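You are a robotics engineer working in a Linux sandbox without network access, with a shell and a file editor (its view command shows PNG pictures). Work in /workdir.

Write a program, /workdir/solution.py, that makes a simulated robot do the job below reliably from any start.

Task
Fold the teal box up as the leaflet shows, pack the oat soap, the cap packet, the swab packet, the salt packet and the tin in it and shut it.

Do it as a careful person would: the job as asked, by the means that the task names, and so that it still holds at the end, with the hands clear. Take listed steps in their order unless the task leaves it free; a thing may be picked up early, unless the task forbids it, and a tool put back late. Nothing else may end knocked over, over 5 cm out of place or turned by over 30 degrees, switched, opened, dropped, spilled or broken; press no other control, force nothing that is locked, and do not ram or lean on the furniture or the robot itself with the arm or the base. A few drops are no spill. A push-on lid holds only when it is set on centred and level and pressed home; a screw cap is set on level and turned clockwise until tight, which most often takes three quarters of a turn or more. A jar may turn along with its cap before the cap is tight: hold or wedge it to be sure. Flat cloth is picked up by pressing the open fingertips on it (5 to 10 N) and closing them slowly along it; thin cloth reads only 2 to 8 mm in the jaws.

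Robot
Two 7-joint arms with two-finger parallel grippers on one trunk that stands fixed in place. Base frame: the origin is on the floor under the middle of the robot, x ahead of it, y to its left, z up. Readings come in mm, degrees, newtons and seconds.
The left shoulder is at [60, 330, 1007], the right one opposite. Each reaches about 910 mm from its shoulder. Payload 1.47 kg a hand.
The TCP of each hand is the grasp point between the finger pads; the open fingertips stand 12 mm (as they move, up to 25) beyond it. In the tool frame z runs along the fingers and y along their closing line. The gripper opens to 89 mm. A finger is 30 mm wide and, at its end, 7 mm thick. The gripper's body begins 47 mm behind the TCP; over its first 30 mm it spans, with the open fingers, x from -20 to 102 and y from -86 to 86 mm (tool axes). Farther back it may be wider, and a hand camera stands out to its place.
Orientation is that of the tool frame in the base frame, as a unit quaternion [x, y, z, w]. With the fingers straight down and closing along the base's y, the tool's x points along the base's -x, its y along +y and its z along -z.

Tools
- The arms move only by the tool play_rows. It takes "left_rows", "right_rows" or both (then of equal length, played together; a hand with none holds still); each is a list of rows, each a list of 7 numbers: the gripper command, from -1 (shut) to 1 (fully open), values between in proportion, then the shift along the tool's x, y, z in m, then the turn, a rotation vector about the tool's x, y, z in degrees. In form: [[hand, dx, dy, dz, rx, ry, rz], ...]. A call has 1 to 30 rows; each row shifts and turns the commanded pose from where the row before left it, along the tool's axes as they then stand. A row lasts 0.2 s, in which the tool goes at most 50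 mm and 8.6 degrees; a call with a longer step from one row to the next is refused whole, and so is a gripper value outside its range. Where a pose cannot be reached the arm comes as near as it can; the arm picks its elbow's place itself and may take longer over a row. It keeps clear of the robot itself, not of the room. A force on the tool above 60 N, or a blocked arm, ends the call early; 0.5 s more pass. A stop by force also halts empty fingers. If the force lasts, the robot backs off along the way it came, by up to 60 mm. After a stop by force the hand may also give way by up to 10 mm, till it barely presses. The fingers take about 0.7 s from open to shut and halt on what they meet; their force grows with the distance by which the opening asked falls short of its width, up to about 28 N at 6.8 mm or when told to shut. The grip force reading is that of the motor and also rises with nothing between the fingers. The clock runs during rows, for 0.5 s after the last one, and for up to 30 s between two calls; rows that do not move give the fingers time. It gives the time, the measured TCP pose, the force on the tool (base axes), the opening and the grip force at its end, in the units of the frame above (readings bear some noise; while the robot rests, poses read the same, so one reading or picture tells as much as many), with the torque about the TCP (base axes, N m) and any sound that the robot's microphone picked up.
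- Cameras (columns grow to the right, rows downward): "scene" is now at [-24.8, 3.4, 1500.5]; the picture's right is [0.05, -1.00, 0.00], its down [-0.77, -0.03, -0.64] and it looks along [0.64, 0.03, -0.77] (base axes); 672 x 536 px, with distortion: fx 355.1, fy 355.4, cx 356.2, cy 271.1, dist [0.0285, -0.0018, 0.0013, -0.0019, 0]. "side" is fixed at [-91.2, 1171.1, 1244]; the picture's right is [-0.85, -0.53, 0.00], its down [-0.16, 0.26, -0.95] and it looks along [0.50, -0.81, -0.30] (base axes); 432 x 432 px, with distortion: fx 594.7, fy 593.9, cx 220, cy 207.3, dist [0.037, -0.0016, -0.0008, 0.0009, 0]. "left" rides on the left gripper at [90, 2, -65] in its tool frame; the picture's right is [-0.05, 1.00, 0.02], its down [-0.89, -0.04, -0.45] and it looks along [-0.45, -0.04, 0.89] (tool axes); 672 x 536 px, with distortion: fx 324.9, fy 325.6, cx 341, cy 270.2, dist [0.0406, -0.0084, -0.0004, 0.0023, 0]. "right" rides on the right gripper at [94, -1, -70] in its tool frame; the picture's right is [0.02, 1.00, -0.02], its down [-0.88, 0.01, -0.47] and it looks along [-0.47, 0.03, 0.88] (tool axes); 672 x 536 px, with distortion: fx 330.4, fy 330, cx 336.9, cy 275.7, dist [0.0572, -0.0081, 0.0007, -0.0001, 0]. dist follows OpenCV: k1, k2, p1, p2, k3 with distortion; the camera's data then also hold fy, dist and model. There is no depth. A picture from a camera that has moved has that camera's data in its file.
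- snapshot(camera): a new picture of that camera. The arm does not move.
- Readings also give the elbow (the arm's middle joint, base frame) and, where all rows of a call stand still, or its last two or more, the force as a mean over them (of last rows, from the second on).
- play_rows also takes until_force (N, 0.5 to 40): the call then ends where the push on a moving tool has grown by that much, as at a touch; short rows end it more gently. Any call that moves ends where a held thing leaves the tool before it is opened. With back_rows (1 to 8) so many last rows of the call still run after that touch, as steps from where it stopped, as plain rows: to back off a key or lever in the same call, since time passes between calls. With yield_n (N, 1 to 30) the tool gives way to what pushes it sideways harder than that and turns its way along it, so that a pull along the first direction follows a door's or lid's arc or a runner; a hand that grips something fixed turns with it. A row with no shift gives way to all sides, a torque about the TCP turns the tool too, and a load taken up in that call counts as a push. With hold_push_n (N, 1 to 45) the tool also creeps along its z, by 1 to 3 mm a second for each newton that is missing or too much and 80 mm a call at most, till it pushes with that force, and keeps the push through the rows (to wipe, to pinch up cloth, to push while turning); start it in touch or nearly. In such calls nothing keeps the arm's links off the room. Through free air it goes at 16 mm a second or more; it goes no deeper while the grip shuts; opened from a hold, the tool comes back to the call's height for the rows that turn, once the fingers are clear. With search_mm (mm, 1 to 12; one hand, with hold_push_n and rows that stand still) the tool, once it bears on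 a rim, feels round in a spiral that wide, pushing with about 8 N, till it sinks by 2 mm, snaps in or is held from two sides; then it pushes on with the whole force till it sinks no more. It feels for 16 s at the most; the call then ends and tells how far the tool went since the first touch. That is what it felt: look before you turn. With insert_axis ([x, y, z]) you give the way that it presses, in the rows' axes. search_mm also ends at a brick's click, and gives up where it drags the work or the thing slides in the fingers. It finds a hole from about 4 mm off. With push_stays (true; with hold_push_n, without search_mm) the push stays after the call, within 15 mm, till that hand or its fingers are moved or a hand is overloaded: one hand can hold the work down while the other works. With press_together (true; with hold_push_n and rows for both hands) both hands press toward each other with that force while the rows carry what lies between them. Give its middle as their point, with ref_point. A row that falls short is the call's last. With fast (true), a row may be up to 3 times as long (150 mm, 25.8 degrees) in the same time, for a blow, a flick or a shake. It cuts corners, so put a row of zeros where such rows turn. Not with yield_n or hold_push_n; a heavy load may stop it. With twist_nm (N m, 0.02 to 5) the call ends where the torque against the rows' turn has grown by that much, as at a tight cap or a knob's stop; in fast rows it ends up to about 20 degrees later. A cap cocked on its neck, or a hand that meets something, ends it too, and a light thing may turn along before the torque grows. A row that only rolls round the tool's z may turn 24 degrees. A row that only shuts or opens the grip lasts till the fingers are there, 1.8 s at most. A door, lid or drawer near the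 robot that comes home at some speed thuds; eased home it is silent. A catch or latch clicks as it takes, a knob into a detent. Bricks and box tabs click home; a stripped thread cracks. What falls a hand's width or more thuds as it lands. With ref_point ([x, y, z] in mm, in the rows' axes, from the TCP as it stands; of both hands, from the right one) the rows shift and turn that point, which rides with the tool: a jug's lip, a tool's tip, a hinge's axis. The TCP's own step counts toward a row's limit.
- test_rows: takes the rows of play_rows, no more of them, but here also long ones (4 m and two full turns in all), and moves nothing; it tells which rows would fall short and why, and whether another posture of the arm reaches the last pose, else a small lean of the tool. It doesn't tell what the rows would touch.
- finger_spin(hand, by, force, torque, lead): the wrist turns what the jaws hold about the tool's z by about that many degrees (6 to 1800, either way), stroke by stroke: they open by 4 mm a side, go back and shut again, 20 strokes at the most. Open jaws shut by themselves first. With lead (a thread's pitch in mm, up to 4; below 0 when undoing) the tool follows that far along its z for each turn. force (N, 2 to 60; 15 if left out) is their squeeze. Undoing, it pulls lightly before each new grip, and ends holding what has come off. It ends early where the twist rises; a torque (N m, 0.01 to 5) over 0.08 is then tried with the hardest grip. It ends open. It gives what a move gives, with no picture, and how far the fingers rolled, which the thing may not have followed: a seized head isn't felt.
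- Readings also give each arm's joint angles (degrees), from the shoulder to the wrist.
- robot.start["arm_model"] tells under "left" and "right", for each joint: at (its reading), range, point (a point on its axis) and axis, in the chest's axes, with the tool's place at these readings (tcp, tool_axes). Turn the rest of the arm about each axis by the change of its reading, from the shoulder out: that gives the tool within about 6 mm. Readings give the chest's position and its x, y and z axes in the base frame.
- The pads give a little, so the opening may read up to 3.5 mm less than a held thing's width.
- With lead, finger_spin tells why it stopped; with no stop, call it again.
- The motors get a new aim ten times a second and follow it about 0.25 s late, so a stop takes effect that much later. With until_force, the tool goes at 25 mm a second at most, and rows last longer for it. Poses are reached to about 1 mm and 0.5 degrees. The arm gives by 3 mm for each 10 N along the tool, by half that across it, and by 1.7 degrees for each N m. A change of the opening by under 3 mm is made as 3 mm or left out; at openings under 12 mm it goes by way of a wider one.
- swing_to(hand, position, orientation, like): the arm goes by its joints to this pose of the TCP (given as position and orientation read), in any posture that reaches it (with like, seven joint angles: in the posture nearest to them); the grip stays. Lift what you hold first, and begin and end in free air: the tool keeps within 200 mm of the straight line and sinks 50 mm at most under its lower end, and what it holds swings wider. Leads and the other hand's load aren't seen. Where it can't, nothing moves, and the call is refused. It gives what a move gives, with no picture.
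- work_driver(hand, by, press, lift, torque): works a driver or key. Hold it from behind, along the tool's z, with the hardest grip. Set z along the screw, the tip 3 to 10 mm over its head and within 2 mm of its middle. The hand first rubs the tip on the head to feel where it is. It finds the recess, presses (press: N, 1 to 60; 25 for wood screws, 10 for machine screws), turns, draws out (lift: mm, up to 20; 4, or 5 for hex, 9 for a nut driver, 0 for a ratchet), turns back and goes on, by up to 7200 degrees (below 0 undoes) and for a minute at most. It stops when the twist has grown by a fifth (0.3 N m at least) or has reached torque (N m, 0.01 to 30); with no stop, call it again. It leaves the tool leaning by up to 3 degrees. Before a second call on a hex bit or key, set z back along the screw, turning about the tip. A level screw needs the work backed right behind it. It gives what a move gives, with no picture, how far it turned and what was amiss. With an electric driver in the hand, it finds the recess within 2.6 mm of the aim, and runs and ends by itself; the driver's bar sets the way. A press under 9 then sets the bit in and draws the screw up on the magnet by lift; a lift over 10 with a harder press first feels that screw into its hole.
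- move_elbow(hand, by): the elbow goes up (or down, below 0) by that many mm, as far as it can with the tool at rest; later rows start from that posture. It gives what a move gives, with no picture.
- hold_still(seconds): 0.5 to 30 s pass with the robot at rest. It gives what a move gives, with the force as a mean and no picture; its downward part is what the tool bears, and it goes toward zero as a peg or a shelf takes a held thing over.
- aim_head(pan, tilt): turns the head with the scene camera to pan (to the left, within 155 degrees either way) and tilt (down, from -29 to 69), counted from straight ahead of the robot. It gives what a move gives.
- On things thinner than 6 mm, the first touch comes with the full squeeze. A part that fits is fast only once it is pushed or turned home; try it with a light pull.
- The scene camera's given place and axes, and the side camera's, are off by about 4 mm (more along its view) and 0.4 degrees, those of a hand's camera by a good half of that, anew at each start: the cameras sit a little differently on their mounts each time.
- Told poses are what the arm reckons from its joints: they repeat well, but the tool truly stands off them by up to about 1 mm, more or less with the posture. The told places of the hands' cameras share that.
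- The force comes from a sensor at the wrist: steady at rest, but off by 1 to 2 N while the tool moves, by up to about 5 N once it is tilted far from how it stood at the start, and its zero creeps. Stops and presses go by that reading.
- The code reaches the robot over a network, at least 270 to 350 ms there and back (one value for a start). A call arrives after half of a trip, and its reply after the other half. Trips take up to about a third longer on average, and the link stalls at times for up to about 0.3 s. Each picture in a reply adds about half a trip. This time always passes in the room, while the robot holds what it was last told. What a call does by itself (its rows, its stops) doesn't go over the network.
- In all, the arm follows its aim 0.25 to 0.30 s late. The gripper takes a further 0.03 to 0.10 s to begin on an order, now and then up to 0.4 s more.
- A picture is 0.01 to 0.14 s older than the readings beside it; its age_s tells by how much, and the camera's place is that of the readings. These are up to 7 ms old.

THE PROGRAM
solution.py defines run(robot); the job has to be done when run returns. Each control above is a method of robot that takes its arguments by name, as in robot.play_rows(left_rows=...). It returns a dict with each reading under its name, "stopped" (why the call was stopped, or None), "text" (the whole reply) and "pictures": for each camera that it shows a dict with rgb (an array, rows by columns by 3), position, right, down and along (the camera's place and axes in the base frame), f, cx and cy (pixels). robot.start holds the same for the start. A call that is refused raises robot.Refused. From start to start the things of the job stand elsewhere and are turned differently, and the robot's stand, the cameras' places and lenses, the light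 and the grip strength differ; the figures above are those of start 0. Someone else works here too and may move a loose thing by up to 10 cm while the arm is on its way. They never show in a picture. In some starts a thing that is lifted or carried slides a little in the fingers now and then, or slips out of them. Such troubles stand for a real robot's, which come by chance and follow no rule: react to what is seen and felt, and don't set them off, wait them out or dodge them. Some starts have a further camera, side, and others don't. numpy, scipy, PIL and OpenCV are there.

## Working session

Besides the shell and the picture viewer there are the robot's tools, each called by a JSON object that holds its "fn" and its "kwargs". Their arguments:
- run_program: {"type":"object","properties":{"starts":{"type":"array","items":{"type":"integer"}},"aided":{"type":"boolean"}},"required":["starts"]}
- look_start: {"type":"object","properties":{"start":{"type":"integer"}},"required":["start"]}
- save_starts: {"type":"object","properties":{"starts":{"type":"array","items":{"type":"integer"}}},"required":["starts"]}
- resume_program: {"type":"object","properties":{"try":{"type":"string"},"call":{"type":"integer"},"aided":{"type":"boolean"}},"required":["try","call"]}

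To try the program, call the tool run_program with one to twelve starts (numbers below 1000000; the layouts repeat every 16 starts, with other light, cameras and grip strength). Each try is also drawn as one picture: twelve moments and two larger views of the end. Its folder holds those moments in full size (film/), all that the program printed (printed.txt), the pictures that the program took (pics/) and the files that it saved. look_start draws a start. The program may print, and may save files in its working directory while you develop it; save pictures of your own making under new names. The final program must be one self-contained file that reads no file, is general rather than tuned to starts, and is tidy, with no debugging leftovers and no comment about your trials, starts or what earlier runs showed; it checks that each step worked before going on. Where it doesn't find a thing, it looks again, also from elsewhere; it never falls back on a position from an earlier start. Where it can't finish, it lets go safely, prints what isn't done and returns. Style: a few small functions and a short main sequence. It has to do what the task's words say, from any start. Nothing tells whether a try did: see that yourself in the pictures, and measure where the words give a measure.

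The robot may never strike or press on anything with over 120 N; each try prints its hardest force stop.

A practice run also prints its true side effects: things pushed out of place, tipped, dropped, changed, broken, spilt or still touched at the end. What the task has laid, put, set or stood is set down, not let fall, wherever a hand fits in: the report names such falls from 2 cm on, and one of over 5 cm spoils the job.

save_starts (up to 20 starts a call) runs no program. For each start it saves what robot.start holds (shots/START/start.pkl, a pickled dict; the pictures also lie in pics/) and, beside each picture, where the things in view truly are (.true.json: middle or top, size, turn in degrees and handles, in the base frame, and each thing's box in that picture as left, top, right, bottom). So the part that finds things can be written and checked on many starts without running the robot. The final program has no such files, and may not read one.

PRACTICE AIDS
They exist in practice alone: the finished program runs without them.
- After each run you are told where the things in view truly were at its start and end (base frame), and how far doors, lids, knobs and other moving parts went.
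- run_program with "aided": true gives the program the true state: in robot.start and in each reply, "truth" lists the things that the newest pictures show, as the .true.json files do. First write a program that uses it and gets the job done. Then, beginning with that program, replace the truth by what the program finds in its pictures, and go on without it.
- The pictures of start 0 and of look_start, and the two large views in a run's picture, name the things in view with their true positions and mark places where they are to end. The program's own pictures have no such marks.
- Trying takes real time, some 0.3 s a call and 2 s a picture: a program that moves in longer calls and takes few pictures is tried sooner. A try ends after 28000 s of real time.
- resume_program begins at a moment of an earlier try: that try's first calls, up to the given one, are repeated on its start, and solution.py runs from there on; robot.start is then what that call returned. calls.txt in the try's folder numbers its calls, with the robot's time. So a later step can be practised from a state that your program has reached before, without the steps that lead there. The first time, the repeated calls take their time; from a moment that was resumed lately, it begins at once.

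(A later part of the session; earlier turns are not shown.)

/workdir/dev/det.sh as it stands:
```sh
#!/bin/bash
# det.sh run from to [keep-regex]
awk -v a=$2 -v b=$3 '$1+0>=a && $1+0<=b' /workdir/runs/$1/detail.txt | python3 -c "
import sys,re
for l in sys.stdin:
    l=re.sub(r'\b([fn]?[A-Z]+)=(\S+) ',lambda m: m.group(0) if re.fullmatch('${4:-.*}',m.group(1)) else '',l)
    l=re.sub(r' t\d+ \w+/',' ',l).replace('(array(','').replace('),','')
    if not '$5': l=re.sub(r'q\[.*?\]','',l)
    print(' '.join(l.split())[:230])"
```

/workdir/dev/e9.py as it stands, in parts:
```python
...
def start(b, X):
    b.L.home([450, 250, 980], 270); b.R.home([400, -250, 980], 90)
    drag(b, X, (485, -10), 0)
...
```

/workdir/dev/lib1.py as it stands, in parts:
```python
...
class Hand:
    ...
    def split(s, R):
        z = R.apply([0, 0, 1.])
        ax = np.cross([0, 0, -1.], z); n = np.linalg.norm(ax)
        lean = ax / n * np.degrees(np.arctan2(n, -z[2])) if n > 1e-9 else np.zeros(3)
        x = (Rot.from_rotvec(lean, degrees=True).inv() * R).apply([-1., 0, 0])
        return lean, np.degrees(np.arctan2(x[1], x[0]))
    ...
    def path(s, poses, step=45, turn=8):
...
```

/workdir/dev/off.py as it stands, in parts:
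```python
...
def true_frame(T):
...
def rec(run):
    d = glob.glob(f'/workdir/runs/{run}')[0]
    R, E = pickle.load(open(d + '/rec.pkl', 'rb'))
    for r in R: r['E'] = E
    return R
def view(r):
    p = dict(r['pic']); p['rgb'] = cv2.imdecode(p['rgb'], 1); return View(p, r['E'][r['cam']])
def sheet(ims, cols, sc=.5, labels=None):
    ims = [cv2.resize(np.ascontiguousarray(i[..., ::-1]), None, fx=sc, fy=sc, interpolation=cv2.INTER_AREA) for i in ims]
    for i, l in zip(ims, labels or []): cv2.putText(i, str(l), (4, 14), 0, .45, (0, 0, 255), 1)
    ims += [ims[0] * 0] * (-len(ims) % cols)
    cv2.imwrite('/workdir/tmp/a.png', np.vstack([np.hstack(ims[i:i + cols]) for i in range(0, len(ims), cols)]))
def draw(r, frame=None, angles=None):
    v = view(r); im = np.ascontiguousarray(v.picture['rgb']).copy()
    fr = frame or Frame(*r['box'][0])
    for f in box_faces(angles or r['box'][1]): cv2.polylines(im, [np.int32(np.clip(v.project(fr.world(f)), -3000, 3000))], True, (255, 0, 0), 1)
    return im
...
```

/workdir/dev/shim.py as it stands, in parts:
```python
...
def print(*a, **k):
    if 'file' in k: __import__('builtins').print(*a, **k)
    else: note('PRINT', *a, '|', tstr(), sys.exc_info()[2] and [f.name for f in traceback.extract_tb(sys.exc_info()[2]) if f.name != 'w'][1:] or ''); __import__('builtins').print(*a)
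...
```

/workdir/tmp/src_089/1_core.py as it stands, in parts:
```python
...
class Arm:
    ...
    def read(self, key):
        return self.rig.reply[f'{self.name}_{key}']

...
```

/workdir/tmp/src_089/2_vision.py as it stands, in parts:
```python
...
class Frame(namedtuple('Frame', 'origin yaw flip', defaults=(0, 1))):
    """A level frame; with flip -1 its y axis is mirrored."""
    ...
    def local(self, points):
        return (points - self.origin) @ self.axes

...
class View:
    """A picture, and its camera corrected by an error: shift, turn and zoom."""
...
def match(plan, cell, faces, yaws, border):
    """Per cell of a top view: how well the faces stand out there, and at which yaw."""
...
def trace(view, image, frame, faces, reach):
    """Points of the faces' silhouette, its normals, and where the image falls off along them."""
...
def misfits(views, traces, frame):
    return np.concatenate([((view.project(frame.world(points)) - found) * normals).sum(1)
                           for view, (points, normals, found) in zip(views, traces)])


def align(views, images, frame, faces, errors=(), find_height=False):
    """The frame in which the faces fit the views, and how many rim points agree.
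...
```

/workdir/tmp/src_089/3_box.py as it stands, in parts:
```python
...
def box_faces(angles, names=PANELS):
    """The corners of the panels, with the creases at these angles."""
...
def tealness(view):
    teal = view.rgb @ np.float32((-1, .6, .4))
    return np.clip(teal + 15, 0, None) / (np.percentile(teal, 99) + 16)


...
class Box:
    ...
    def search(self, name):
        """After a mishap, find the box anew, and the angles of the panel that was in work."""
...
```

View /workdir/runs/090_start407/film.png

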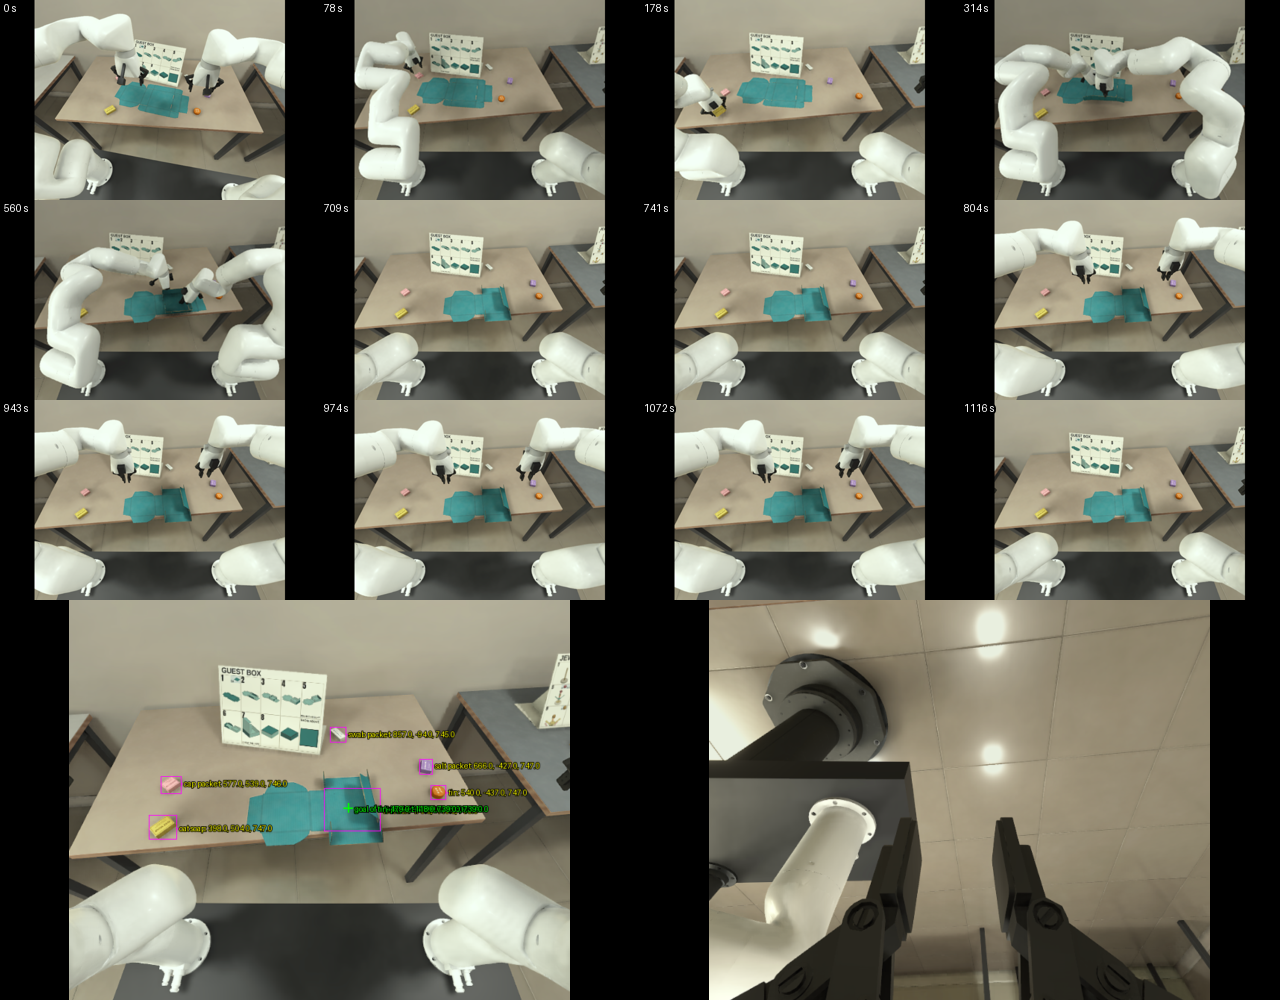

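```bash
cd /workdir; head -3 runs/090_start407/log.txt | cut -c1-200; grep locate runs/090_start407/log.txt | head -3; dev/det.sh 090_start407 270 313 'FW|WT|IW|fS|nS|fFE|nFE' | cut -c1-170; dev/det.sh 090_start409 305 326 'FW|WT|IW|fS|nS|fFE|nFE' | cut -c1-170; cat > tmp/a.py <<'E'
exec(open('/workdir/dev/off.py').read())
R=[r for r in rec('090_start407') if r['n'] in (119,120,121,275,276,277,155,156,157)]
ims=[];lab=[]
for r in R:
    ims+= [draw(r)]; lab+=[f"{r['n']} {r['cam']}"]
sheet(ims,3,.7,lab)
E
python3 tmp/a.py
```

```text
[1 t1] ===== survey
[24 t55] survey Frame(origin=array([586.2,  92.4, 737.9]), yaw=-4.9611540580475495, flip=1) (array([2.7, 3. , 0.1]), -0.0, 0) Frame(origin=array([372.3,  35.8, 737.1]), yaw=5.5, flip=1)
[24 t55] ===== clear_away cap packet
[113 t245] locate 0.0 655 [0.4 0.8] -0.1 err [2.3 2.3 0.1] 0.1 0
[121 t262] locate 0.0 420 [ 0.5 -0.8] 0.3 err [2.8 3.2 0.1] -0.2 0
[140 t297] locate 0.05 261 [ 0.6 -0.2] 0.4 err [5.1 3.6 0.1] 0.4 0
270 settle R [ 0. -255. 240.5] F[-0.1 0.1 -0.1] g0 fS=92 fFE=82 nS=87 nFE=93 [0.8, 2.8, 0.1] 1.5, 0)
272 visit L [-1.1 41.4 84.1] F[-0. -0.1 -0.1] g0 fS=92 fFE=82 nS=87 nFE=93 [0.8, 2.8, 0.1] 1.5, 0)
273 feel_to L [-1. 41.3 12.8] F[ 0.2 -0.1 -0.1] g0 fS=92 fFE=82 nS=87 nFE=93 [0.8, 2.8, 0.1] 1.5, 0)
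274 bear L [-3.1 43.3 5.8] F[-1.3 0.3 20.7] g0 fS=92 fFE=82 nS=87 nFE=93 [0.8, 2.8, 0.1] 1.5, 0)
275 bear L [-3.2 43.3 5.8] F[-0.9 0.5 30.3] g0 fS=92 fFE=82 nS=87 nFE=93 [0.8, 2.8, 0.1] 1.5, 0)
278 visit R [ 0. -221.6 79.8] F[-0.2 0.2 0. ] g0 fS=92 nS=87 nFE=93 [3.6, 2.9, 0.1] 0.3, 0)
279 feel_to R [ -0. -222.3 2.4] F[ 0.2 -0. 0.1] g0 fS=92 nS=87 nFE=93 [3.6, 2.9, 0.1] 0.3, 0)
280 catch_edge R [ -0.3 -222.5 -0.2] F[-1.7 -0.1 4.5] g0 fS=92 nS=87 nFE=93 [3.6, 2.9, 0.1] 0.3, 0)
281 bear R [ 0.8 -217.2 -0.2] F[-0.5 -3.2 5.3] g0 fS=92 fFE=82 nS=87 [3.5, 1.9, 0.1] 0.3, 0)
282 bear R [ 1.1 -213.1 0. ] F[-0.6 -2.9 5.2] g0 fS=92 fFE=82 nS=87 [3.5, 1.9, 0.1] 0.3, 0)
283 bear R [ 0.6 -211.9 0. ] F[ 0.1 -7.3 4.8] g0 fS=92 fFE=82 nS=87 [3.6, 2.9, 0.1] 0.3, 0)
284 bear R [ 0.6 -211.6 0.1] F[ 0.6 -10. 4.5] g0 fS=92 fFE=82 nS=87 [3.6, 2.9, 0.1] 0.3, 0)
285 prise R [ 0.1 -208. 14.7] F[-0.1 -8.5 1.3] g0 fS=92 fFE=82 WT=8 IW=8 nS=87 [3.7, 3.9, 0.1] 0.3, 0)
286 prise R [ -0.6 -217.5 2.6] F[0. 0. 0.1] g0 fS=91 fFE=82 nS=87 [3.7, 3.9, 0.1] 0.3, 0)
287 catch_edge R [ 0.1 -217.4 -0.2] F[-2.1 -0.1 4.9] g0 fS=91 fFE=82 nS=87 [3.7, 3.9, 0.1] 0.3, 0)
288 bear R [ -0.1 -212.4 0. ] F[-0.3 -2.3 4.7] g0 fS=91 fFE=82 nS=87 [3.7, 3.9, 0.1] 0.3, 0)
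289 bear R [ 0.2 -210. -0.3] F[-1.2 -7.1 5.4] g0 fS=91 fFE=82 nS=87 [3.7, 3.9, 0.1] 0.3, 0)
290 bear R [ 0.1 -210. -0.2] F[ 0.3 -10.1 4.6] g0 fS=91 fFE=82 nS=87 [3.7, 3.9, 0.1] 0.3, 0)
291 prise R [ -1.5 -177.7 43.9] F[ 1. -1.8 1.1] g0 fS=91 WT=12 IW=55 nS=87 nFE=93 [3.7, 4.9, 0.1] 0.3, 0)
292 prise R [ -0.5 -215.9 2.4] F[0.2 0.1 0.5] g0 fS=90 fFE=82 IW=25 nS=87 [3.7, 4.9, 0.1] 0.3, 0)
293 wedge_up R [ 0.4 -86.3 66.4] F[-0.1 -0.6 1.5] g0 fFE=88 FW=75 WT=12 IW=65 nS=87 nFE=93 [3.7, 4.9, 0.1] 0.3, 0)
294 wedge_up R [ 0.3 -81.8 66.1] F[-0.3 -0.2 2.1] g0 fFE=88 FW=79 WT=12 IW=66 nS=87 nFE=93 [3.7, 4.9, 0.1] 0.3, 0)
295 wedge_up R [ -0. -175.3 72.9] F[ 0.1 -0.1 -0.3] g0 fS=85 fFE=82 FW=39 IW=35 nS=87 [3.7, 4.9, 0.1] 0.3, 0)
296 rise R [ 0.5 -174.7 110.4] F[0. 0. 0.] g0 fS=85 FW=39 IW=35 nS=87 nFE=93 [3.7, 4.9, 0.1] 0.3, 0)
298 rise R [ -0.3 -173.7 170.1] F[ 0.1 -0.1 0.2] g0 fS=85 fFE=82 FW=39 IW=35 nS=87 nFE=93 [3.7, 4.9, 0.1] 0.3, 0)
300 visit R [ -0.3 -173.7 73. ] F[-0.2 -0.1 0. ] g0 fS=85 fFE=82 FW=39 IW=35 nS=87 [3.7, 4.9, 0.1] 0.3, 0)
301 feel_to R [ -0.1 -174.5 52.8] F[0.3 0.2 0.2] g0 fS=85 fFE=82 FW=39 IW=35 nS=87 [3.7, 3.9, 0.1] 0.3, 0)
302 crease R [ 1. -92.9 60.8] F[-0.4 -2.7 6.3] g0 fFE=100 FW=91 WT=11 IW=53 nS=86 nFE=105 [3.7, 3.9, 0.1] 0.3, 0)
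303 bear R [ 1. -91.3 60.5] F[-1.3 -1.5 8.9] g0 fFE=111 FW=93 WT=11 IW=53 nS=82 nFE=110 [3.7, 3.9, 0.1] 0.3, 0)
304 bear R [ 0.9 -87.9 60.1] F[ 1.6 -0.5 8.9] g0 fFE=118 FW=96 WT=11 IW=53 nS=78 nFE=118 [3.7, 3.9, 0.1] 0.3, 0)
305 bear R [ 1.1 -80. 57.5] F[ 2.4 1.5 14.2] g0 fFE=134 FW=103 WT=12 IW=57 nS=75 nFE=134 [3.7, 3.9, 0.1] 0.3, 0)
306 bear R [ 1.1 -68.1 53. ] F[ 4.9 5. 14.7] g0 fFE=156 FW=116 WT=11 IW=50 nS=72 nFE=156 [3.7, 3.9, 0.1] -0.7, 0)
307 bear R [ -0.7 -57. 44.6] F[ 5.5 6.9 14.6] g0 fFE=163 FW=130 WT=9 IW=43 nS=63 nFE=163 [2.6, 3. , 0.1] -0.7, 0)
308 bear R [ -8.3 -49.9 28.4] F[1.9 1.3 4.6] g0 fFE=167 FW=150 WT=23 IW=34 nS=49 nFE=167 [2.6, 3. , 0.1] -0.7, 0)
309 bear R [-12.5 -44.7 14.9] F[ 3.8 -0.8 6.6] g0 fFE=172 FW=165 WT=12 IW=17 nS=34 nFE=172 [2.6, 3. , 0.1] -0.7, 0)
310 bear R [-12.7 -43.3 11.3] F[ 1.3 -8.6 25.4] g0 fFE=172 FW=168 WT=14 IW=7 nS=22 nFE=172 [1.6, 3.1, 0.1] -0.7, 0)
311 bear R [-12.4 -42.1 9.6] F[ 0.2 -9.4 31.9] g0 fFE=172 FW=170 WT=13 IW=4 nS=12 nFE=172 [1.7, 4.1, 0.1] -0.7, 0)
312 bear R [-12.5 -41. 8.2] F[ 0.5 -0. 1.3] g0 fS=12 FW=172 WT=9 IW=4 nS=12 nFE=170 [3.8, 4.9, 0.1] -0.7, 0)
313 withdraw R [-12.9 -41.6 8.2] F[-0.3 -0.6 1.4] g0 fS=12 FW=172 WT=9 IW=5 nS=12 nFE=170 [3.7, 3.9, 0.1] -0.7, 0)
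305 bear R [ 0.2 -211.5 0. ] F[-0.6 -5.7 6.4] g0 fS=90 fFE=90 nS=89 [1. , 2.9, 0.5] -0.5, 0)
306 bear R [ 0.2 -211.5 0.1] F[ -1.1 -10. 4.7] g0 fS=90 fFE=90 nS=89 [1. , 2.9, 0.5] -0.5, 0)
307 prise R [ -0.9 -181.5 46.6] F[ 0.7 -3.4 4.4] g0 fS=90 fFE=90 WT=11 IW=54 nS=89 [1. , 3.9, 0.5] -0.5, 0)
308 prise R [ -0. -216.9 3.9] F[-0.3 0.1 -0.3] g0 fS=90 fFE=90 IW=25 nS=89 [1. , 3.9, 0.5] -0.5, 0)
309 wedge_up R [ -1.1 -85.8 66.8] F[-0.6 -0.7 0.9] g0 fFE=90 FW=72 WT=12 IW=69 nS=89 nFE=93 [2. , 4.9, 0.5] -0.5, 0)
310 wedge_up R [ -0.5 -81. 66.9] F[ 0.7 -0.5 1.7] g0 fFE=90 FW=76 WT=12 IW=69 nS=89 nFE=93 [2. , 4.9, 0.5] -0.5, 0)
311 wedge_up R [ -0.5 -174. 74.2] F[ 0. -0.2 -0.1] g0 fS=90 FW=38 IW=37 nS=89 nFE=93 [2. , 4.9, 0.5] -0.5, 0)
312 rise R [ 0.1 -174.9 110.3] F[0.1 0. 0.5] g0 fS=90 FW=38 IW=37 nS=89 nFE=93 [2. , 3.9, 0.5] -0.5, 0)
314 rise R [ -1. -174. 170.1] F[-0.2 0.1 -0.5] g0 fS=90 fFE=90 FW=38 IW=37 nS=89 nFE=93 [2. , 3.9, 0.5] -0.5, 0)
316 visit R [ -0.5 -173.6 74.5] F[-0.6 -0.2 -0.2] g0 fS=90 FW=38 IW=37 nS=89 nFE=93 [2. , 3.9, 0.5] -0.5, 0)
317 feel_to R [ -1.1 -174.7 53.8] F[-0.2 -0.1 -0.1] g0 fS=90 FW=38 IW=37 nS=89 nFE=93 [2. , 3.9, 0.5] -0.5, 0)
318 crease R [ -0.2 -90.3 60.4] F[-1.2 -0.3 4.1] g0 fFE=90 FW=86 WT=12 IW=76 nS=89 nFE=93 [2. , 3.9, 0.5] -0.5, 0)
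319 bear R [ -0.2 -88.1 59.6] F[ 1.7 -0.5 4.9] g0 fFE=90 FW=88 WT=12 IW=78 nS=89 nFE=93 [2. , 3.9, 0.5] -0.5, 0)
320 bear R [ -0.2 -85.4 59.2] F[-0.7 -0.9 9.7] g0 fFE=90 FW=90 WT=12 IW=77 nS=89 nFE=93 [2. , 3.9, 0.5] -0.5, 0)
321 bear R [ -0.3 -82.8 57.7] F[-0.3 -4.5 15.4] g0 fFE=97 FW=91 WT=43 IW=57 nS=89 nFE=98 [2. , 3.9, 0.5] -0.5, 0)
322 bear R [ -0.3 -81. 55.6] F[ 3.5 -8.8 19.2] g0 fFE=100 FW=91 WT=74 IW=32 nS=89 nFE=98 [2. , 3.9, 0.5] -0.5, 0)
323 bear R [ -0.2 -80.6 54.8] F[-2.1 -9.7 32.2] g0 fFE=101 FW=91 WT=86 IW=16 nS=90 nFE=98 [2. , 3.9, 0.5] -0.5, 0)
324 bear R [ -0.3 -80.4 54.6] F[ -0.5 -10.1 34.5] g0 fFE=100 FW=91 WT=89 IW=16 nS=91 nFE=98 [2. , 3.9, 0.5] -0.5, 0)
325 rise R [ -3.9 -83.2 108.3] F[-0.2 -0.3 -0.4] g0 fS=90 FW=52 WT=52 IW=35 nS=89 nFE=93 [2. , 3.9, 0.5] -0.5, 0)
```

View /workdir/tmp/a.png

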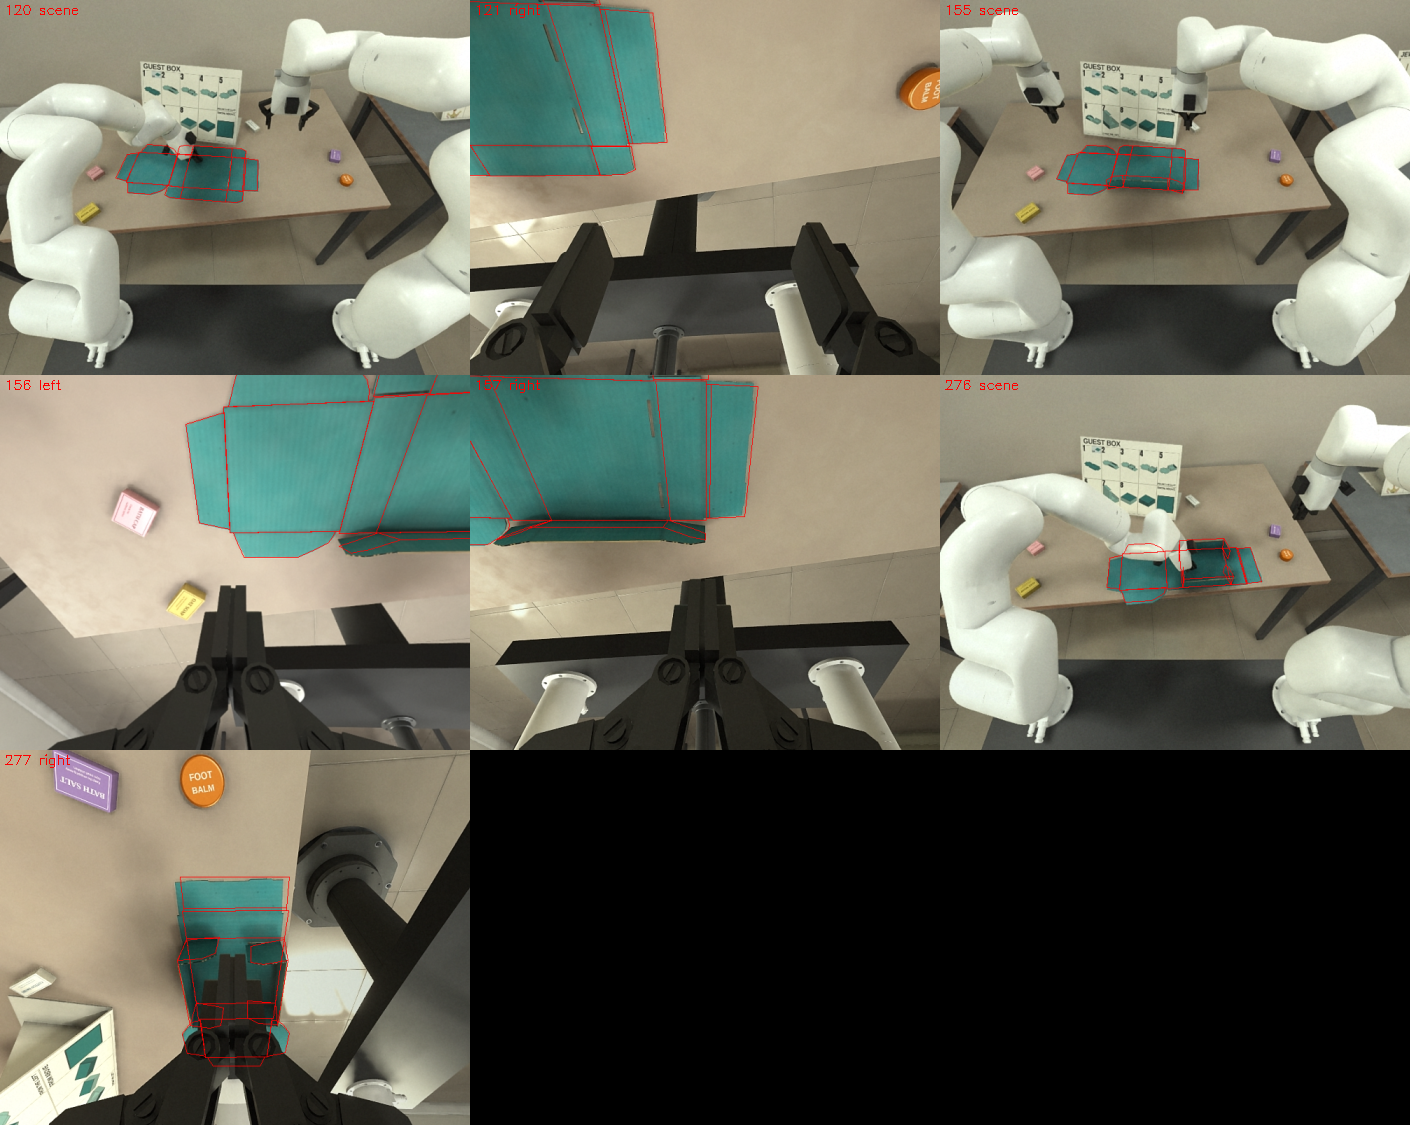

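```bash
cd /workdir; cat > tmp/a.py <<'E'
import glob,re
for d in sorted(glob.glob('runs/07[168]_*')+glob.glob('runs/08[0169]_*')+glob.glob('runs/09*')):
    try: L=open(d+'/log.txt').read(); D=open(d+'/detail.txt').read()
    except: continue
    s=re.search(r'survey Frame.*?\(array\(\[(.*?)\]\), (\S+),',L)
    m=re.search(r'===== crease',L)
    if not m: continue
    pre=L[:m.start()].split('\n')
    w=[l for l in pre if 'measure front wall' in l][-1].split('|')[1]
    q=[l for l in pre if 'measure near side' in l][-1].split('|')[1]
    g=lambda t,k:(re.search(r'\b'+k+r'=(-?\d+)',t) or [0,'?'])[1]
    c=[l for l in D.split('\n') if re.match(r'\d+ t\d+ \S*crease ',l)]
    c=c[0]
    print(d[5:], 'surv',' '.join(s[1].split()),s[2],'| sq',g(q,'fS'),g(q,'nS'),'ears',g(q,'fFE'),g(q,'nFE'),'| wedge',g(w,'fS'),g(w,'nS'),'FW',g(w,'FW'),'IW',g(w,'IW'),'| cr',g(c,'FW'),g(c,'IW'),g(c,'fFE'),g(c,'nFE'))
E
python3 tmp/a.py
```

```text
071_start193 surv -0.5, 1. , -1.1 -0.2 | sq 89 90 ears 83 91 | wedge 85 90 FW 42 IW 32 | cr 91 55 91 93
071_start198 surv 0.2, -0.9, 0.3 -0.1 | sq 90 91 ears 86 88 | wedge 88 90 FW 45 IW 27 | cr 91 52 93 93
071_start199 surv -0.1, 0.6, -0. -0.5 | sq 88 90 ears 93 90 | wedge 88 90 FW 43 IW 31 | cr 90 58 93 90
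071_start202 surv -0.5, 0.7, -0.3 -0.0 | sq 88 91 ears 90 91 | wedge 88 91 FW 44 IW 29 | cr 91 54 93 92
071_start205 surv -0.9, 1. , -0.1 -0.7 | sq 89 92 ears 95 87 | wedge 89 90 FW 46 IW 25 | cr 91 50 95 92
071_start207 surv 0.4, 1.6, -0.1 0.1 | sq 88 91 ears 91 90 | wedge 88 91 FW 41 IW 33 | cr 90 58 92 91
076_start208 surv -0. , -0.5, 0.2 -0.3 | sq 90 89 ears 84 90 | wedge 86 89 FW 47 IW 25 | cr 91 49 94 103
076_start210 surv 1. , 0.3, -0. 0.4 | sq 89 91 ears 89 91 | wedge 89 91 FW 45 IW 28 | cr 90 54 90 91
076_start211 surv 1.2, 1.2, -0.6 -0.0 | sq 88 90 ears 90 89 | wedge 88 90 FW 41 IW 33 | cr 90 63 90 90
076_start212 surv -0.1, 0.8, -0. 0.3 | sq 89 90 ears 82 92 | wedge 84 90 FW 42 IW 32 | cr 91 57 93 99
076_start213 surv 0.6, 0.8, -0.7 0.3 | sq 89 88 ears 83 91 | wedge 85 88 FW 46 IW 24 | cr 91 48 93 101
076_start214 surv -0.3, -0.3, -0.1 -0.3 | sq 88 92 ears 84 89 | wedge 86 91 FW 44 IW 29 | cr 91 56 92 95
076_start216 surv 0.5, 0.7, -0.7 0.5 | sq 89 90 ears 90 92 | wedge 89 90 FW 42 IW 30 | cr 90 53 91 92
076_start219 surv -0.1, 0.4, -0.3 0.5 | sq 89 91 ears 84 92 | wedge 85 90 FW 46 IW 27 | cr 91 51 95 108
076_start220 surv 0.6, -0.2, -0. 0.5 | sq 88 90 ears 93 92 | wedge 88 90 FW 48 IW 24 | cr 90 49 93 92
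076_start222 surv -0.1, -0.3, -0.7 0.5 | sq 89 89 ears 93 92 | wedge 89 89 FW 46 IW 27 | cr 91 53 93 93
078_start212 surv -0.3, 0.9, -0.2 0.2 | sq 88 91 ears 84 93 | wedge 85 91 FW 43 IW 28 | cr 91 52 93 97
078_start217 surv -0.2, -0.8, -0.6 0.5 | sq 88 89 ears 89 91 | wedge 88 89 FW 42 IW 30 | cr 90 54 90 91
078_start220 surv 0.7, -0. , 0.2 0.4 | sq 88 90 ears 93 90 | wedge 88 90 FW 48 IW 23 | cr 90 47 93 90
078_start226 surv 0.9, -0.1, -0.4 0.6 | sq 89 89 ears 89 90 | wedge 89 89 FW 43 IW 30 | cr 90 52 90 91
078_start230 surv -0.1, 0.3, 0.2 -0.3 | sq 90 92 ears 87 87 | wedge 89 90 FW 44 IW 30 | cr 90 56 90 90
078_start233 surv 0.7, 0.6, -0.1 0.2 | sq 88 90 ears 92 91 | wedge 88 89 FW 46 IW 26 | cr 91 50 93 92
080_start212 surv -0.3, 1.1, -0.4 0.2 | sq 90 90 ears 88 92 | wedge 88 90 FW 42 IW 28 | cr 90 48 90 92
080_start230 surv -0.1, 0.3, 0.2 -0.3 | sq 90 91 ears 86 88 | wedge 88 90 FW 46 IW 26 | cr 91 52 92 92
080_start241 surv -0.1, -0.3, -0.8 -0.3 | sq 88 91 ears 90 90 | wedge 88 91 FW 47 IW 26 | cr 90 54 90 90
080_start243 surv -0.1, 1.3, -0.8 -0.1 | sq 90 92 ears 84 92 | wedge 86 91 FW 41 IW 33 | cr 89 65 90 92
080_start245 surv 0.3, 0.2, -0.4 0.2 | sq 88 89 ears 90 89 | wedge 88 89 FW 44 IW 28 | cr 90 52 90 90
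080_start247 surv 0.8, 0.6, 1.3 -0.2 | sq 90 90 ears 84 92 | wedge 86 90 FW 44 IW 30 | cr 91 57 94 101
080_start250 surv 2.1, 1.2, -0.6 0.3 | sq 88 90 ears 82 90 | wedge 84 90 FW 44 IW 29 | cr 91 53 92 95
080_start253 surv -0.6, 0.3, -0.1 -0.5 | sq 88 88 ears 89 98 | wedge 88 88 FW 46 IW 26 | cr 91 52 97 98
081_start304 surv 1.2, -0.3, -0.1 -0.1 | sq 90 89 ears 89 92 | wedge 90 89 FW 43 IW 29 | cr 90 53 90 92
081_start305 surv -0.2, 1.4, -0.5 -0.2 | sq 88 90 ears 92 91 | wedge 88 90 FW 42 IW 33 | cr 91 59 92 92
081_start306 surv 0.5, -0.2, 1.3 0.5 | sq 89 92 ears 93 88 | wedge 89 90 FW 41 IW 34 | cr 90 58 93 92
081_start308 surv 0.4, 0.8, -0. -0.0 | sq 88 91 ears 84 89 | wedge 85 91 FW 42 IW 32 | cr 91 57 92 94
081_start310 surv 2. , 1.2, -0.3 -0.5 | sq 91 90 ears 86 85 | wedge 88 87 FW 43 IW 29 | cr 91 56 90 92
081_start312 surv -0.1, 0.1, -0.8 0.1 | sq 89 89 ears 92 92 | wedge 89 89 FW 46 IW 26 | cr 91 53 93 93
081_start313 surv 0.4, 0.7, 0.2 0.3 | sq 88 91 ears 93 91 | wedge 88 91 FW 41 IW 31 | cr 90 55 93 91
081_start315 surv 0.5, 1.3, 0.1 0.4 | sq 88 90 ears 90 90 | wedge 88 90 FW 42 IW 31 | cr 90 56 91 90
081_start316 surv 0.4, 0.2, -0.4 0.4 | sq 89 91 ears 91 92 | wedge 89 91 FW 44 IW 27 | cr 91 51 92 92
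081_start318 surv -1. , -1.1, -0.4 0.4 | sq 88 90 ears 94 91 | wedge 88 90 FW 46 IW 27 | cr 91 54 95 92
081_start319 surv 0.3, 0.4, 0.1 0.1 | sq 88 90 ears 84 90 | wedge 86 90 FW 42 IW 31 | cr 91 56 94 98
081_start333 surv 0.3, -0.9, -0.2 -0.6 | sq 88 90 ears 93 96 | wedge 88 90 FW 47 IW 25 | cr 91 51 96 96
086_start304 surv 1.3, -0.3, -0. -0.1 | sq 90 88 ears 83 92 | wedge 85 88 FW 46 IW 27 | cr 91 52 95 106
086_start306 surv 0.5, -0.2, 1.2 0.5 | sq 89 91 ears 94 87 | wedge 89 89 FW 42 IW 32 | cr 91 59 94 92
086_start308 surv 0.2, 0.7, 0.1 0.0 | sq 88 91 ears 92 89 | wedge 88 91 FW 44 IW 29 | cr 91 54 92 92
086_start310 surv 2.8, 0.6, -0. -0.5 | sq 90 91 ears 85 88 | wedge 87 89 FW 43 IW 29 | cr 90 55 91 90
086_start312 surv -0.1, -0.1, -0.7 0.0 | sq 89 90 ears 85 90 | wedge 87 90 FW 46 IW 26 | cr 91 50 93 95
086_start313 surv 0.3, 0.7, 0.3 0.3 | sq 89 91 ears 93 91 | wedge 89 91 FW 40 IW 32 | cr 89 65 92 91
086_start319 surv 0.2, 0.6, 0.1 0.1 | sq 89 91 ears 89 90 | wedge 89 91 FW 45 IW 27 | cr 90 52 90 90
089_start310 surv 3.1, 1.8, -0.2 -0.5 | sq 90 89 ears 93 93 | wedge 90 89 FW 42 IW 29 | cr 91 55 93 93
089_start400 surv -2.4, 0.4, -0.4 -0.1 | sq 88 91 ears 94 90 | wedge 88 91 FW 46 IW 25 | cr 91 49 96 95
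089_start401 surv 0.5, 0.7, 0.3 -0.2 | sq 89 90 ears 90 91 | wedge 89 90 FW 44 IW 28 | cr 91 50 92 92
089_start402 surv 0.1, -0.4, -0.3 0.5 | sq 88 89 ears 88 90 | wedge 88 89 FW 48 IW 24 | cr 90 49 90 90
089_start403 surv 1.1, -0. , -0.8 0.0 | sq 90 90 ears 91 93 | wedge 90 90 FW 43 IW 30 | cr 91 56 93 94
089_start404 surv 0. , 0.5, -0.9 -0.1 | sq 89 90 ears 90 91 | wedge 89 90 FW 42 IW 30 | cr 90 53 90 91
089_start405 surv 0.4, 0.2, -0.3 0.5 | sq 88 90 ears 88 90 | wedge 88 90 FW 46 IW 26 | cr 90 53 90 90
089_start406 surv -0.4, 0.1, -0.2 -0.1 | sq 91 90 ears 86 94 | wedge 89 90 FW 43 IW 31 | cr 91 58 91 94
090_start407 surv 2.7, 3. , 0.1 -0.0 | sq 92 87 ears 82 93 | wedge 85 87 FW 39 IW 35 | cr 91 53 100 105
090_start408 surv 0.2, 0.3, -0.6 -0.1 | sq 89 90 ears 90 90 | wedge 89 90 FW 44 IW 27 | cr 90 50 90 91
090_start409 surv 0.6, 2.5, 0.5 0.4 | sq 90 89 ears 90 93 | wedge 90 89 FW 38 IW 37 | cr 86 76 90 93
090_start411 surv -0. , -0.3, -0.1 0.3 | sq 88 91 ears 90 92 | wedge 88 91 FW 46 IW 27 | cr 90 51 91 92
090_start412 surv 0.8, -0.3, -0.8 0.7 | sq 88 90 ears 87 92 | wedge 88 90 FW 44 IW 29 | cr 91 56 91 93
090_start413 surv 0.2, -0.1, -0.2 -0.4 | sq 89 91 ears 92 90 | wedge 89 91 FW 43 IW 29 | cr 91 56 92 92
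090_start414 surv -0.3, 0.1, -0.3 0.3 | sq 89 90 ears 92 91 | wedge 89 90 FW 46 IW 27 | cr 90 51 92 92
```

```bash
cd /workdir; cat > tmp/a.py <<'E'
exec(open('/workdir/dev/off.py').read())
R=[r for r in rec('090_start407') if r['n']<25]
print([(r['n'],r['cam']) for r in R]); np.set_printoptions(precision=3); print(R[0]['E'])
T=R[0]['truth']; tf=true_frame(T); print(tf, [r['truth']['teal box']['centre'] for r in R])
ims=[];lab=[]
for r in R[:6]:
    ims+= [draw(r,tf,{'lid':0})]; lab+=[f"{r['n']} {r['cam']}"]
for r in R[:6]:
    ims+= [np.uint8(np.dstack([tealness(view(r))]*3).clip(0,1)*255)]; lab+=[f"{r['n']} {r['cam']}"]
sheet(ims,3,.7,lab)
E
python3 tmp/a.py
```

```text
[(7, 'scene'), (9, 'left'), (11, 'left'), (15, 'right'), (17, 'right'), (23, 'scene'), (24, 'scene')]
{'left': array([-0.393,  0.022, -5.11 ,  0.15 ,  0.136,  0.052,  0.005]), 'right': array([ 1.937, -0.752, -2.563,  0.159,  0.01 , -0.061,  0.006]), 'scene': array([ 0.798, -2.075, -0.179,  0.214,  0.047, -0.122,  0.002])}
Frame(origin=array([588.59 ,  95.068, 738.   ]), yaw=np.float64(-4.720369649463038), flip=1) [[589.0, 94.0, 738.0], [589.0, 94.0, 738.0], [589.0, 94.0, 738.0], [589.0, 94.0, 738.0], [589.0, 94.0, 738.0], [589.0, 94.0, 738.0], [589.0, 94.0, 738.0]]
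```

View /workdir/tmp/a.png

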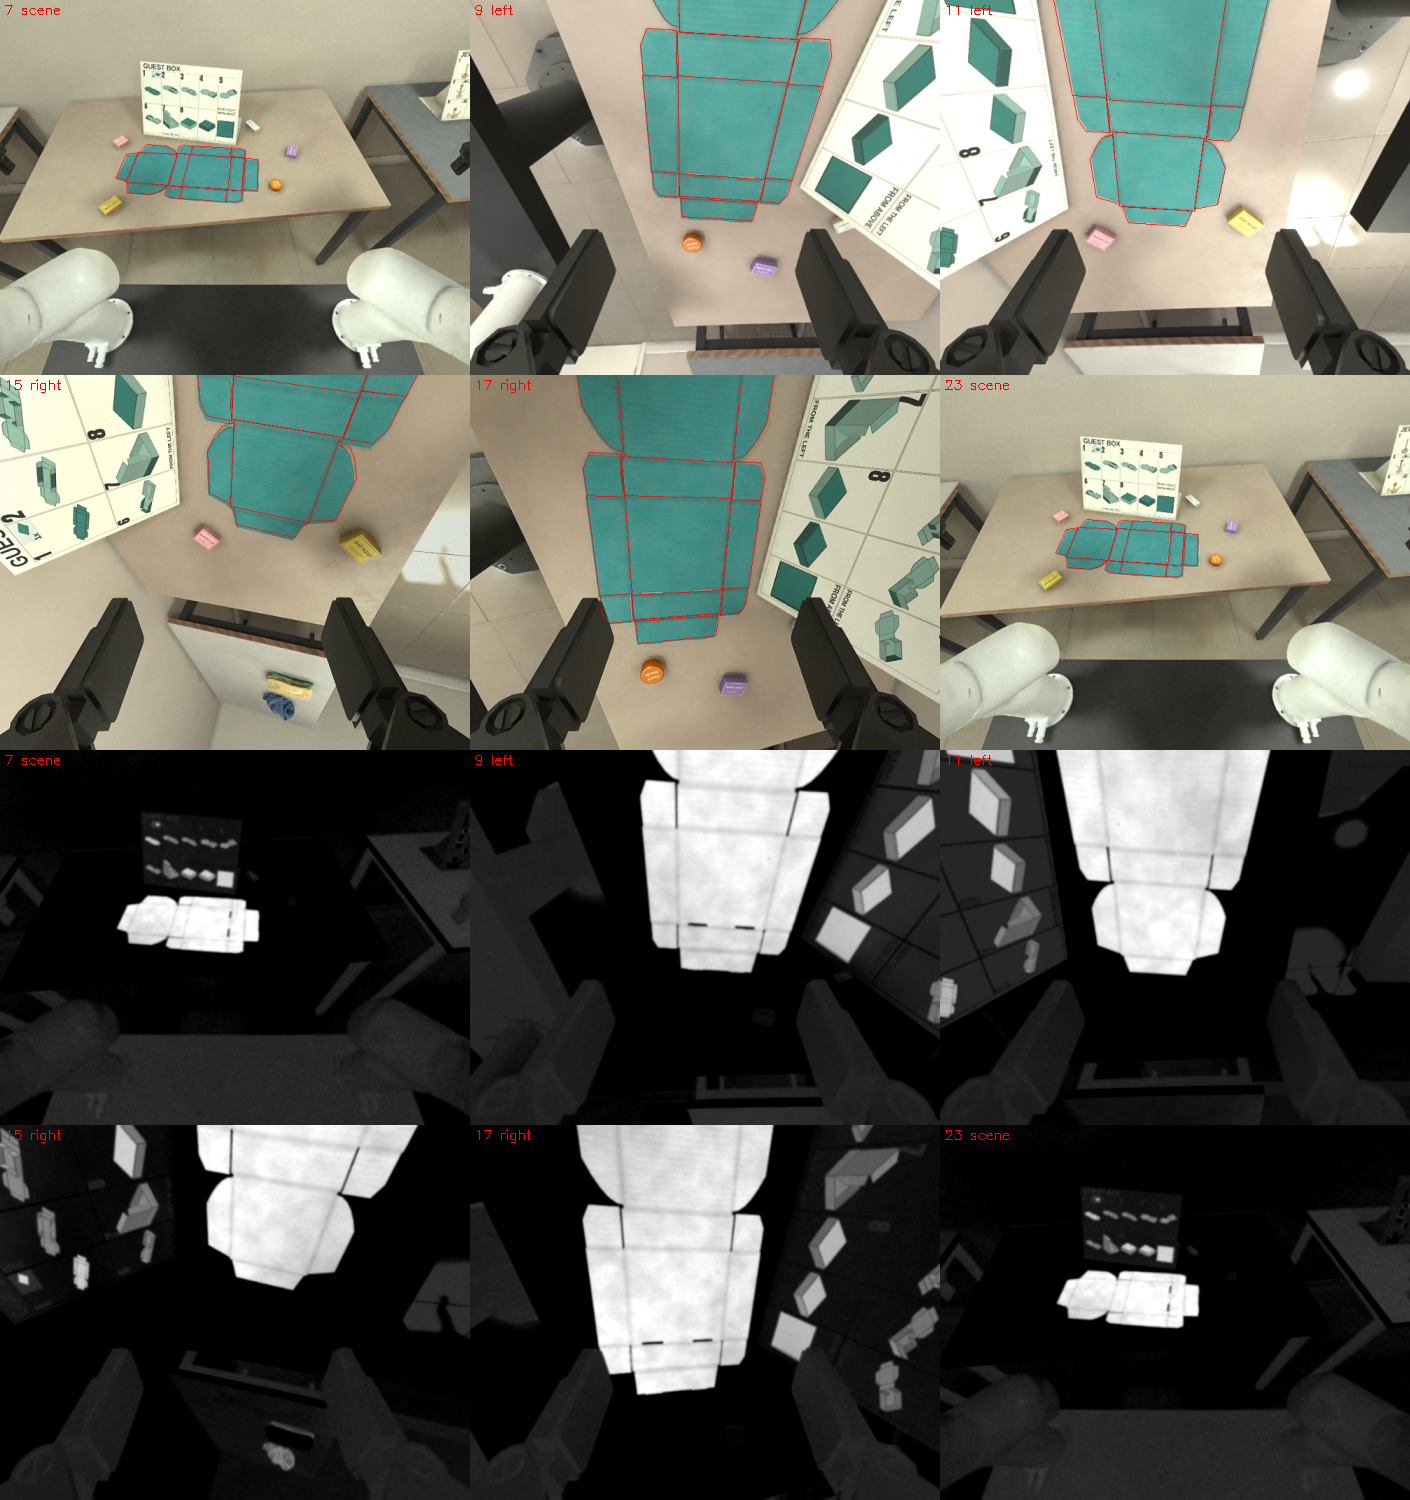

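```bash
cd /workdir; cat > dev/surveys.py <<'E'
exec(open('/workdir/dev/off.py').read())
import os
out={}
for d in sorted(glob.glob('runs/07[168]_*')+glob.glob('runs/08[0169]_*')+glob.glob('runs/09*')+glob.glob('runs/1*')):
    if not os.path.exists(d+'/rec.pkl'): continue
    R=rec(d[5:]); S=[r for r in R if r['who'][-2:]==['survey','look']][-6:]
    if len(S)==6 and S[0]['truth']: out[d[5:]]=(S,[r for r in R if r['box']][0]['box'][0])
pickle.dump(out,open('tmp/surveys.pkl','wb')); print(len(out))
E
python3 dev/surveys.py; cat > tmp/a.py <<'E'
exec(open('/workdir/dev/off.py').read())
D=pickle.load(open('tmp/surveys.pkl','rb'))
for k in '090_start407','090_start409','089_start400','089_start310','090_start408':
    S,b=D[k]; tf=true_frame(S[-1]['truth']); tf.origin[2]=b[0][2]; b=Frame(*b)
    print(k,b.local(tf.origin))
    for r in S:
        v=view(r); 
        f,n=align([v],[tealness(v)],b,box_faces({}))
        tr=[trace(v,tealness(v),f,box_faces({}),4)]; m=misfits([v],tr,f)
        v0=View(v.picture,np.zeros(7)); f0,n0=align([v0],[tealness(v)],b,box_faces({}))
        print('  ',r['cam'],v.picture.get('age_s'),'cal',tf.local(f.origin)[:2],round(f.yaw-tf.yaw,2),n,len(m),round(np.median(abs(m)),2),round(np.median(m),2),'raw',tf.local(f0.origin)[:2],round(f0.yaw-tf.yaw,2),n0)
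E
python3 tmp/a.py
```

```text
60
090_start407 [2.5 2.9 0. ]
   scene 0.089 cal [-2.8 -3.6] -0.23 383 383 0.25 0.0 raw [ 4.1 -3.7] -0.1 385
   left 0.11 cal [-2.5 -2.8] -0.32 261 268 0.25 -0.25 raw [-3.4 -3.8] -0.15 146
   left 0.104 cal [-2.5 -3. ] -0.21 264 264 0.5 0.25 raw [-4.6 -5. ] -0.55 210
   right 0.099 cal [0.8 6.3] -0.31 200 209 0.5 -0.5 raw [-1.7  1.6] -0.33 182
   right 0.093 cal [-2.4 -2.9] -0.28 286 290 0.25 0.0 raw [ 0.1 -2. ] -0.26 188
   scene 0.093 cal [-2.3 -2.9] -0.16 382 382 0.25 0.0 raw [ 4.6 -3. ] -0.05 385
090_start409 [1. 2. 0.]
   scene 0.107 cal [-1.2 -3.1] -0.22 382 382 0.25 0.0 raw [-0.4 -3.5] -0.27 381
   left 0.137 cal [-0.6 -1.4] -0.19 308 312 0.25 0.0 raw [-1.   0.8] -0.24 309
   left 0.117 cal [-0.6 -1.6] -0.19 305 304 0.25 0.0 raw [-0.4 -4. ] -0.24 302
   right 0.114 cal [-2.3 -2.9] -0.36 269 276 0.5 0.25 raw [-4.7 -4.3] -0.67 240
   right 0.127 cal [-1.4 -2.6] -0.18 274 281 0.25 -0.25 raw [-1.1 -3.1] -0.12 176
   scene 0.116 cal [-1. -2.] -0.2 378 378 0.25 0.0 raw [-0.1 -2.3] -0.26 378
089_start400 [-2.7  0.9  0. ]
   scene 0.026 cal [ 2.8 -0.9] -0.08 381 381 0.25 0.0 raw [8.4 0.3] 0.22 330
   left 0.044 cal [-1.9 -0.6] -0.1 314 316 0.25 0.0 raw [3.6 0.9] 0.11 314
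   left 0.049 cal [ 2.6 -0.8] -0.06 300 300 0.25 0.0 raw [-2.3 -2.1] 0.12 304
   right 0.031 cal [ 2.9 -1.2] -0.08 288 291 0.25 0.0 raw [ 4.2 -0.9] -0.13 283
   right 0.036 cal [ 2.8 -1.2] -0.12 322 325 0.25 0.0 raw [ 1.7 -1.8] -0.1 318
   scene 0.048 cal [ 2.7 -0.9] -0.08 381 381 0.25 0.0 raw [8.4 0.3] 0.22 328
089_start310 [2.5 1.5 0. ]
   scene 0.049 cal [-2.7 -0.7] 0.18 387 388 0.25 0.0 raw [5.6 0.3] -0.22 331
   left 0.036 cal [ 2.1 -4.6] 0.37 290 292 0.5 0.25 raw [-1.9 -5.7] 0.45 256
   left 0.049 cal [-2.4 -1.7] 0.27 304 304 0.25 0.0 raw [ 1.3 -1.8] 0.36 210
   right 0.025 cal [-2.5 -1.4] 0.27 299 299 0.25 0.0 raw [-1.3 -3.1] 0.08 171
   right 0.038 cal [-2.5 -1.3] 0.25 286 287 0.25 0.0 raw [-3.2  3.3] -0.02 228
   scene 0.044 cal [-2.3 -1.4] 0.18 388 388 0.25 0.0 raw [ 6.1 -0.2] -0.23 331
090_start408 [-0.5  0.6  0. ]
   scene 0.02 cal [-0.3 -1.1] 0.08 386 385 0.25 0.0 raw [2.3 0.7] -0.06 377
   left 0.036 cal [ 0.4 -0.3] 0.15 279 279 0.25 -0.25 raw [3.4 1.7] 0.44 279
   left 0.022 cal [ 0.4 -0.3] 0.14 266 267 0.25 0.25 raw [-1.9 -2.1] 0.44 268
   right 0.038 cal [ 0.7 -1. ] 0.16 264 264 0.25 0.0 raw [2.4 1.4] 0.12 266
   right 0.024 cal [ 0.6 -0.9] 0.07 279 279 0.25 0.0 raw [-1.1 -2.9] 0.04 279
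   scene 0.028 cal [ 0.4 -0.6] 0.04 383 383 0.25 0.0 raw [3.  1.1] -0.11 376
```

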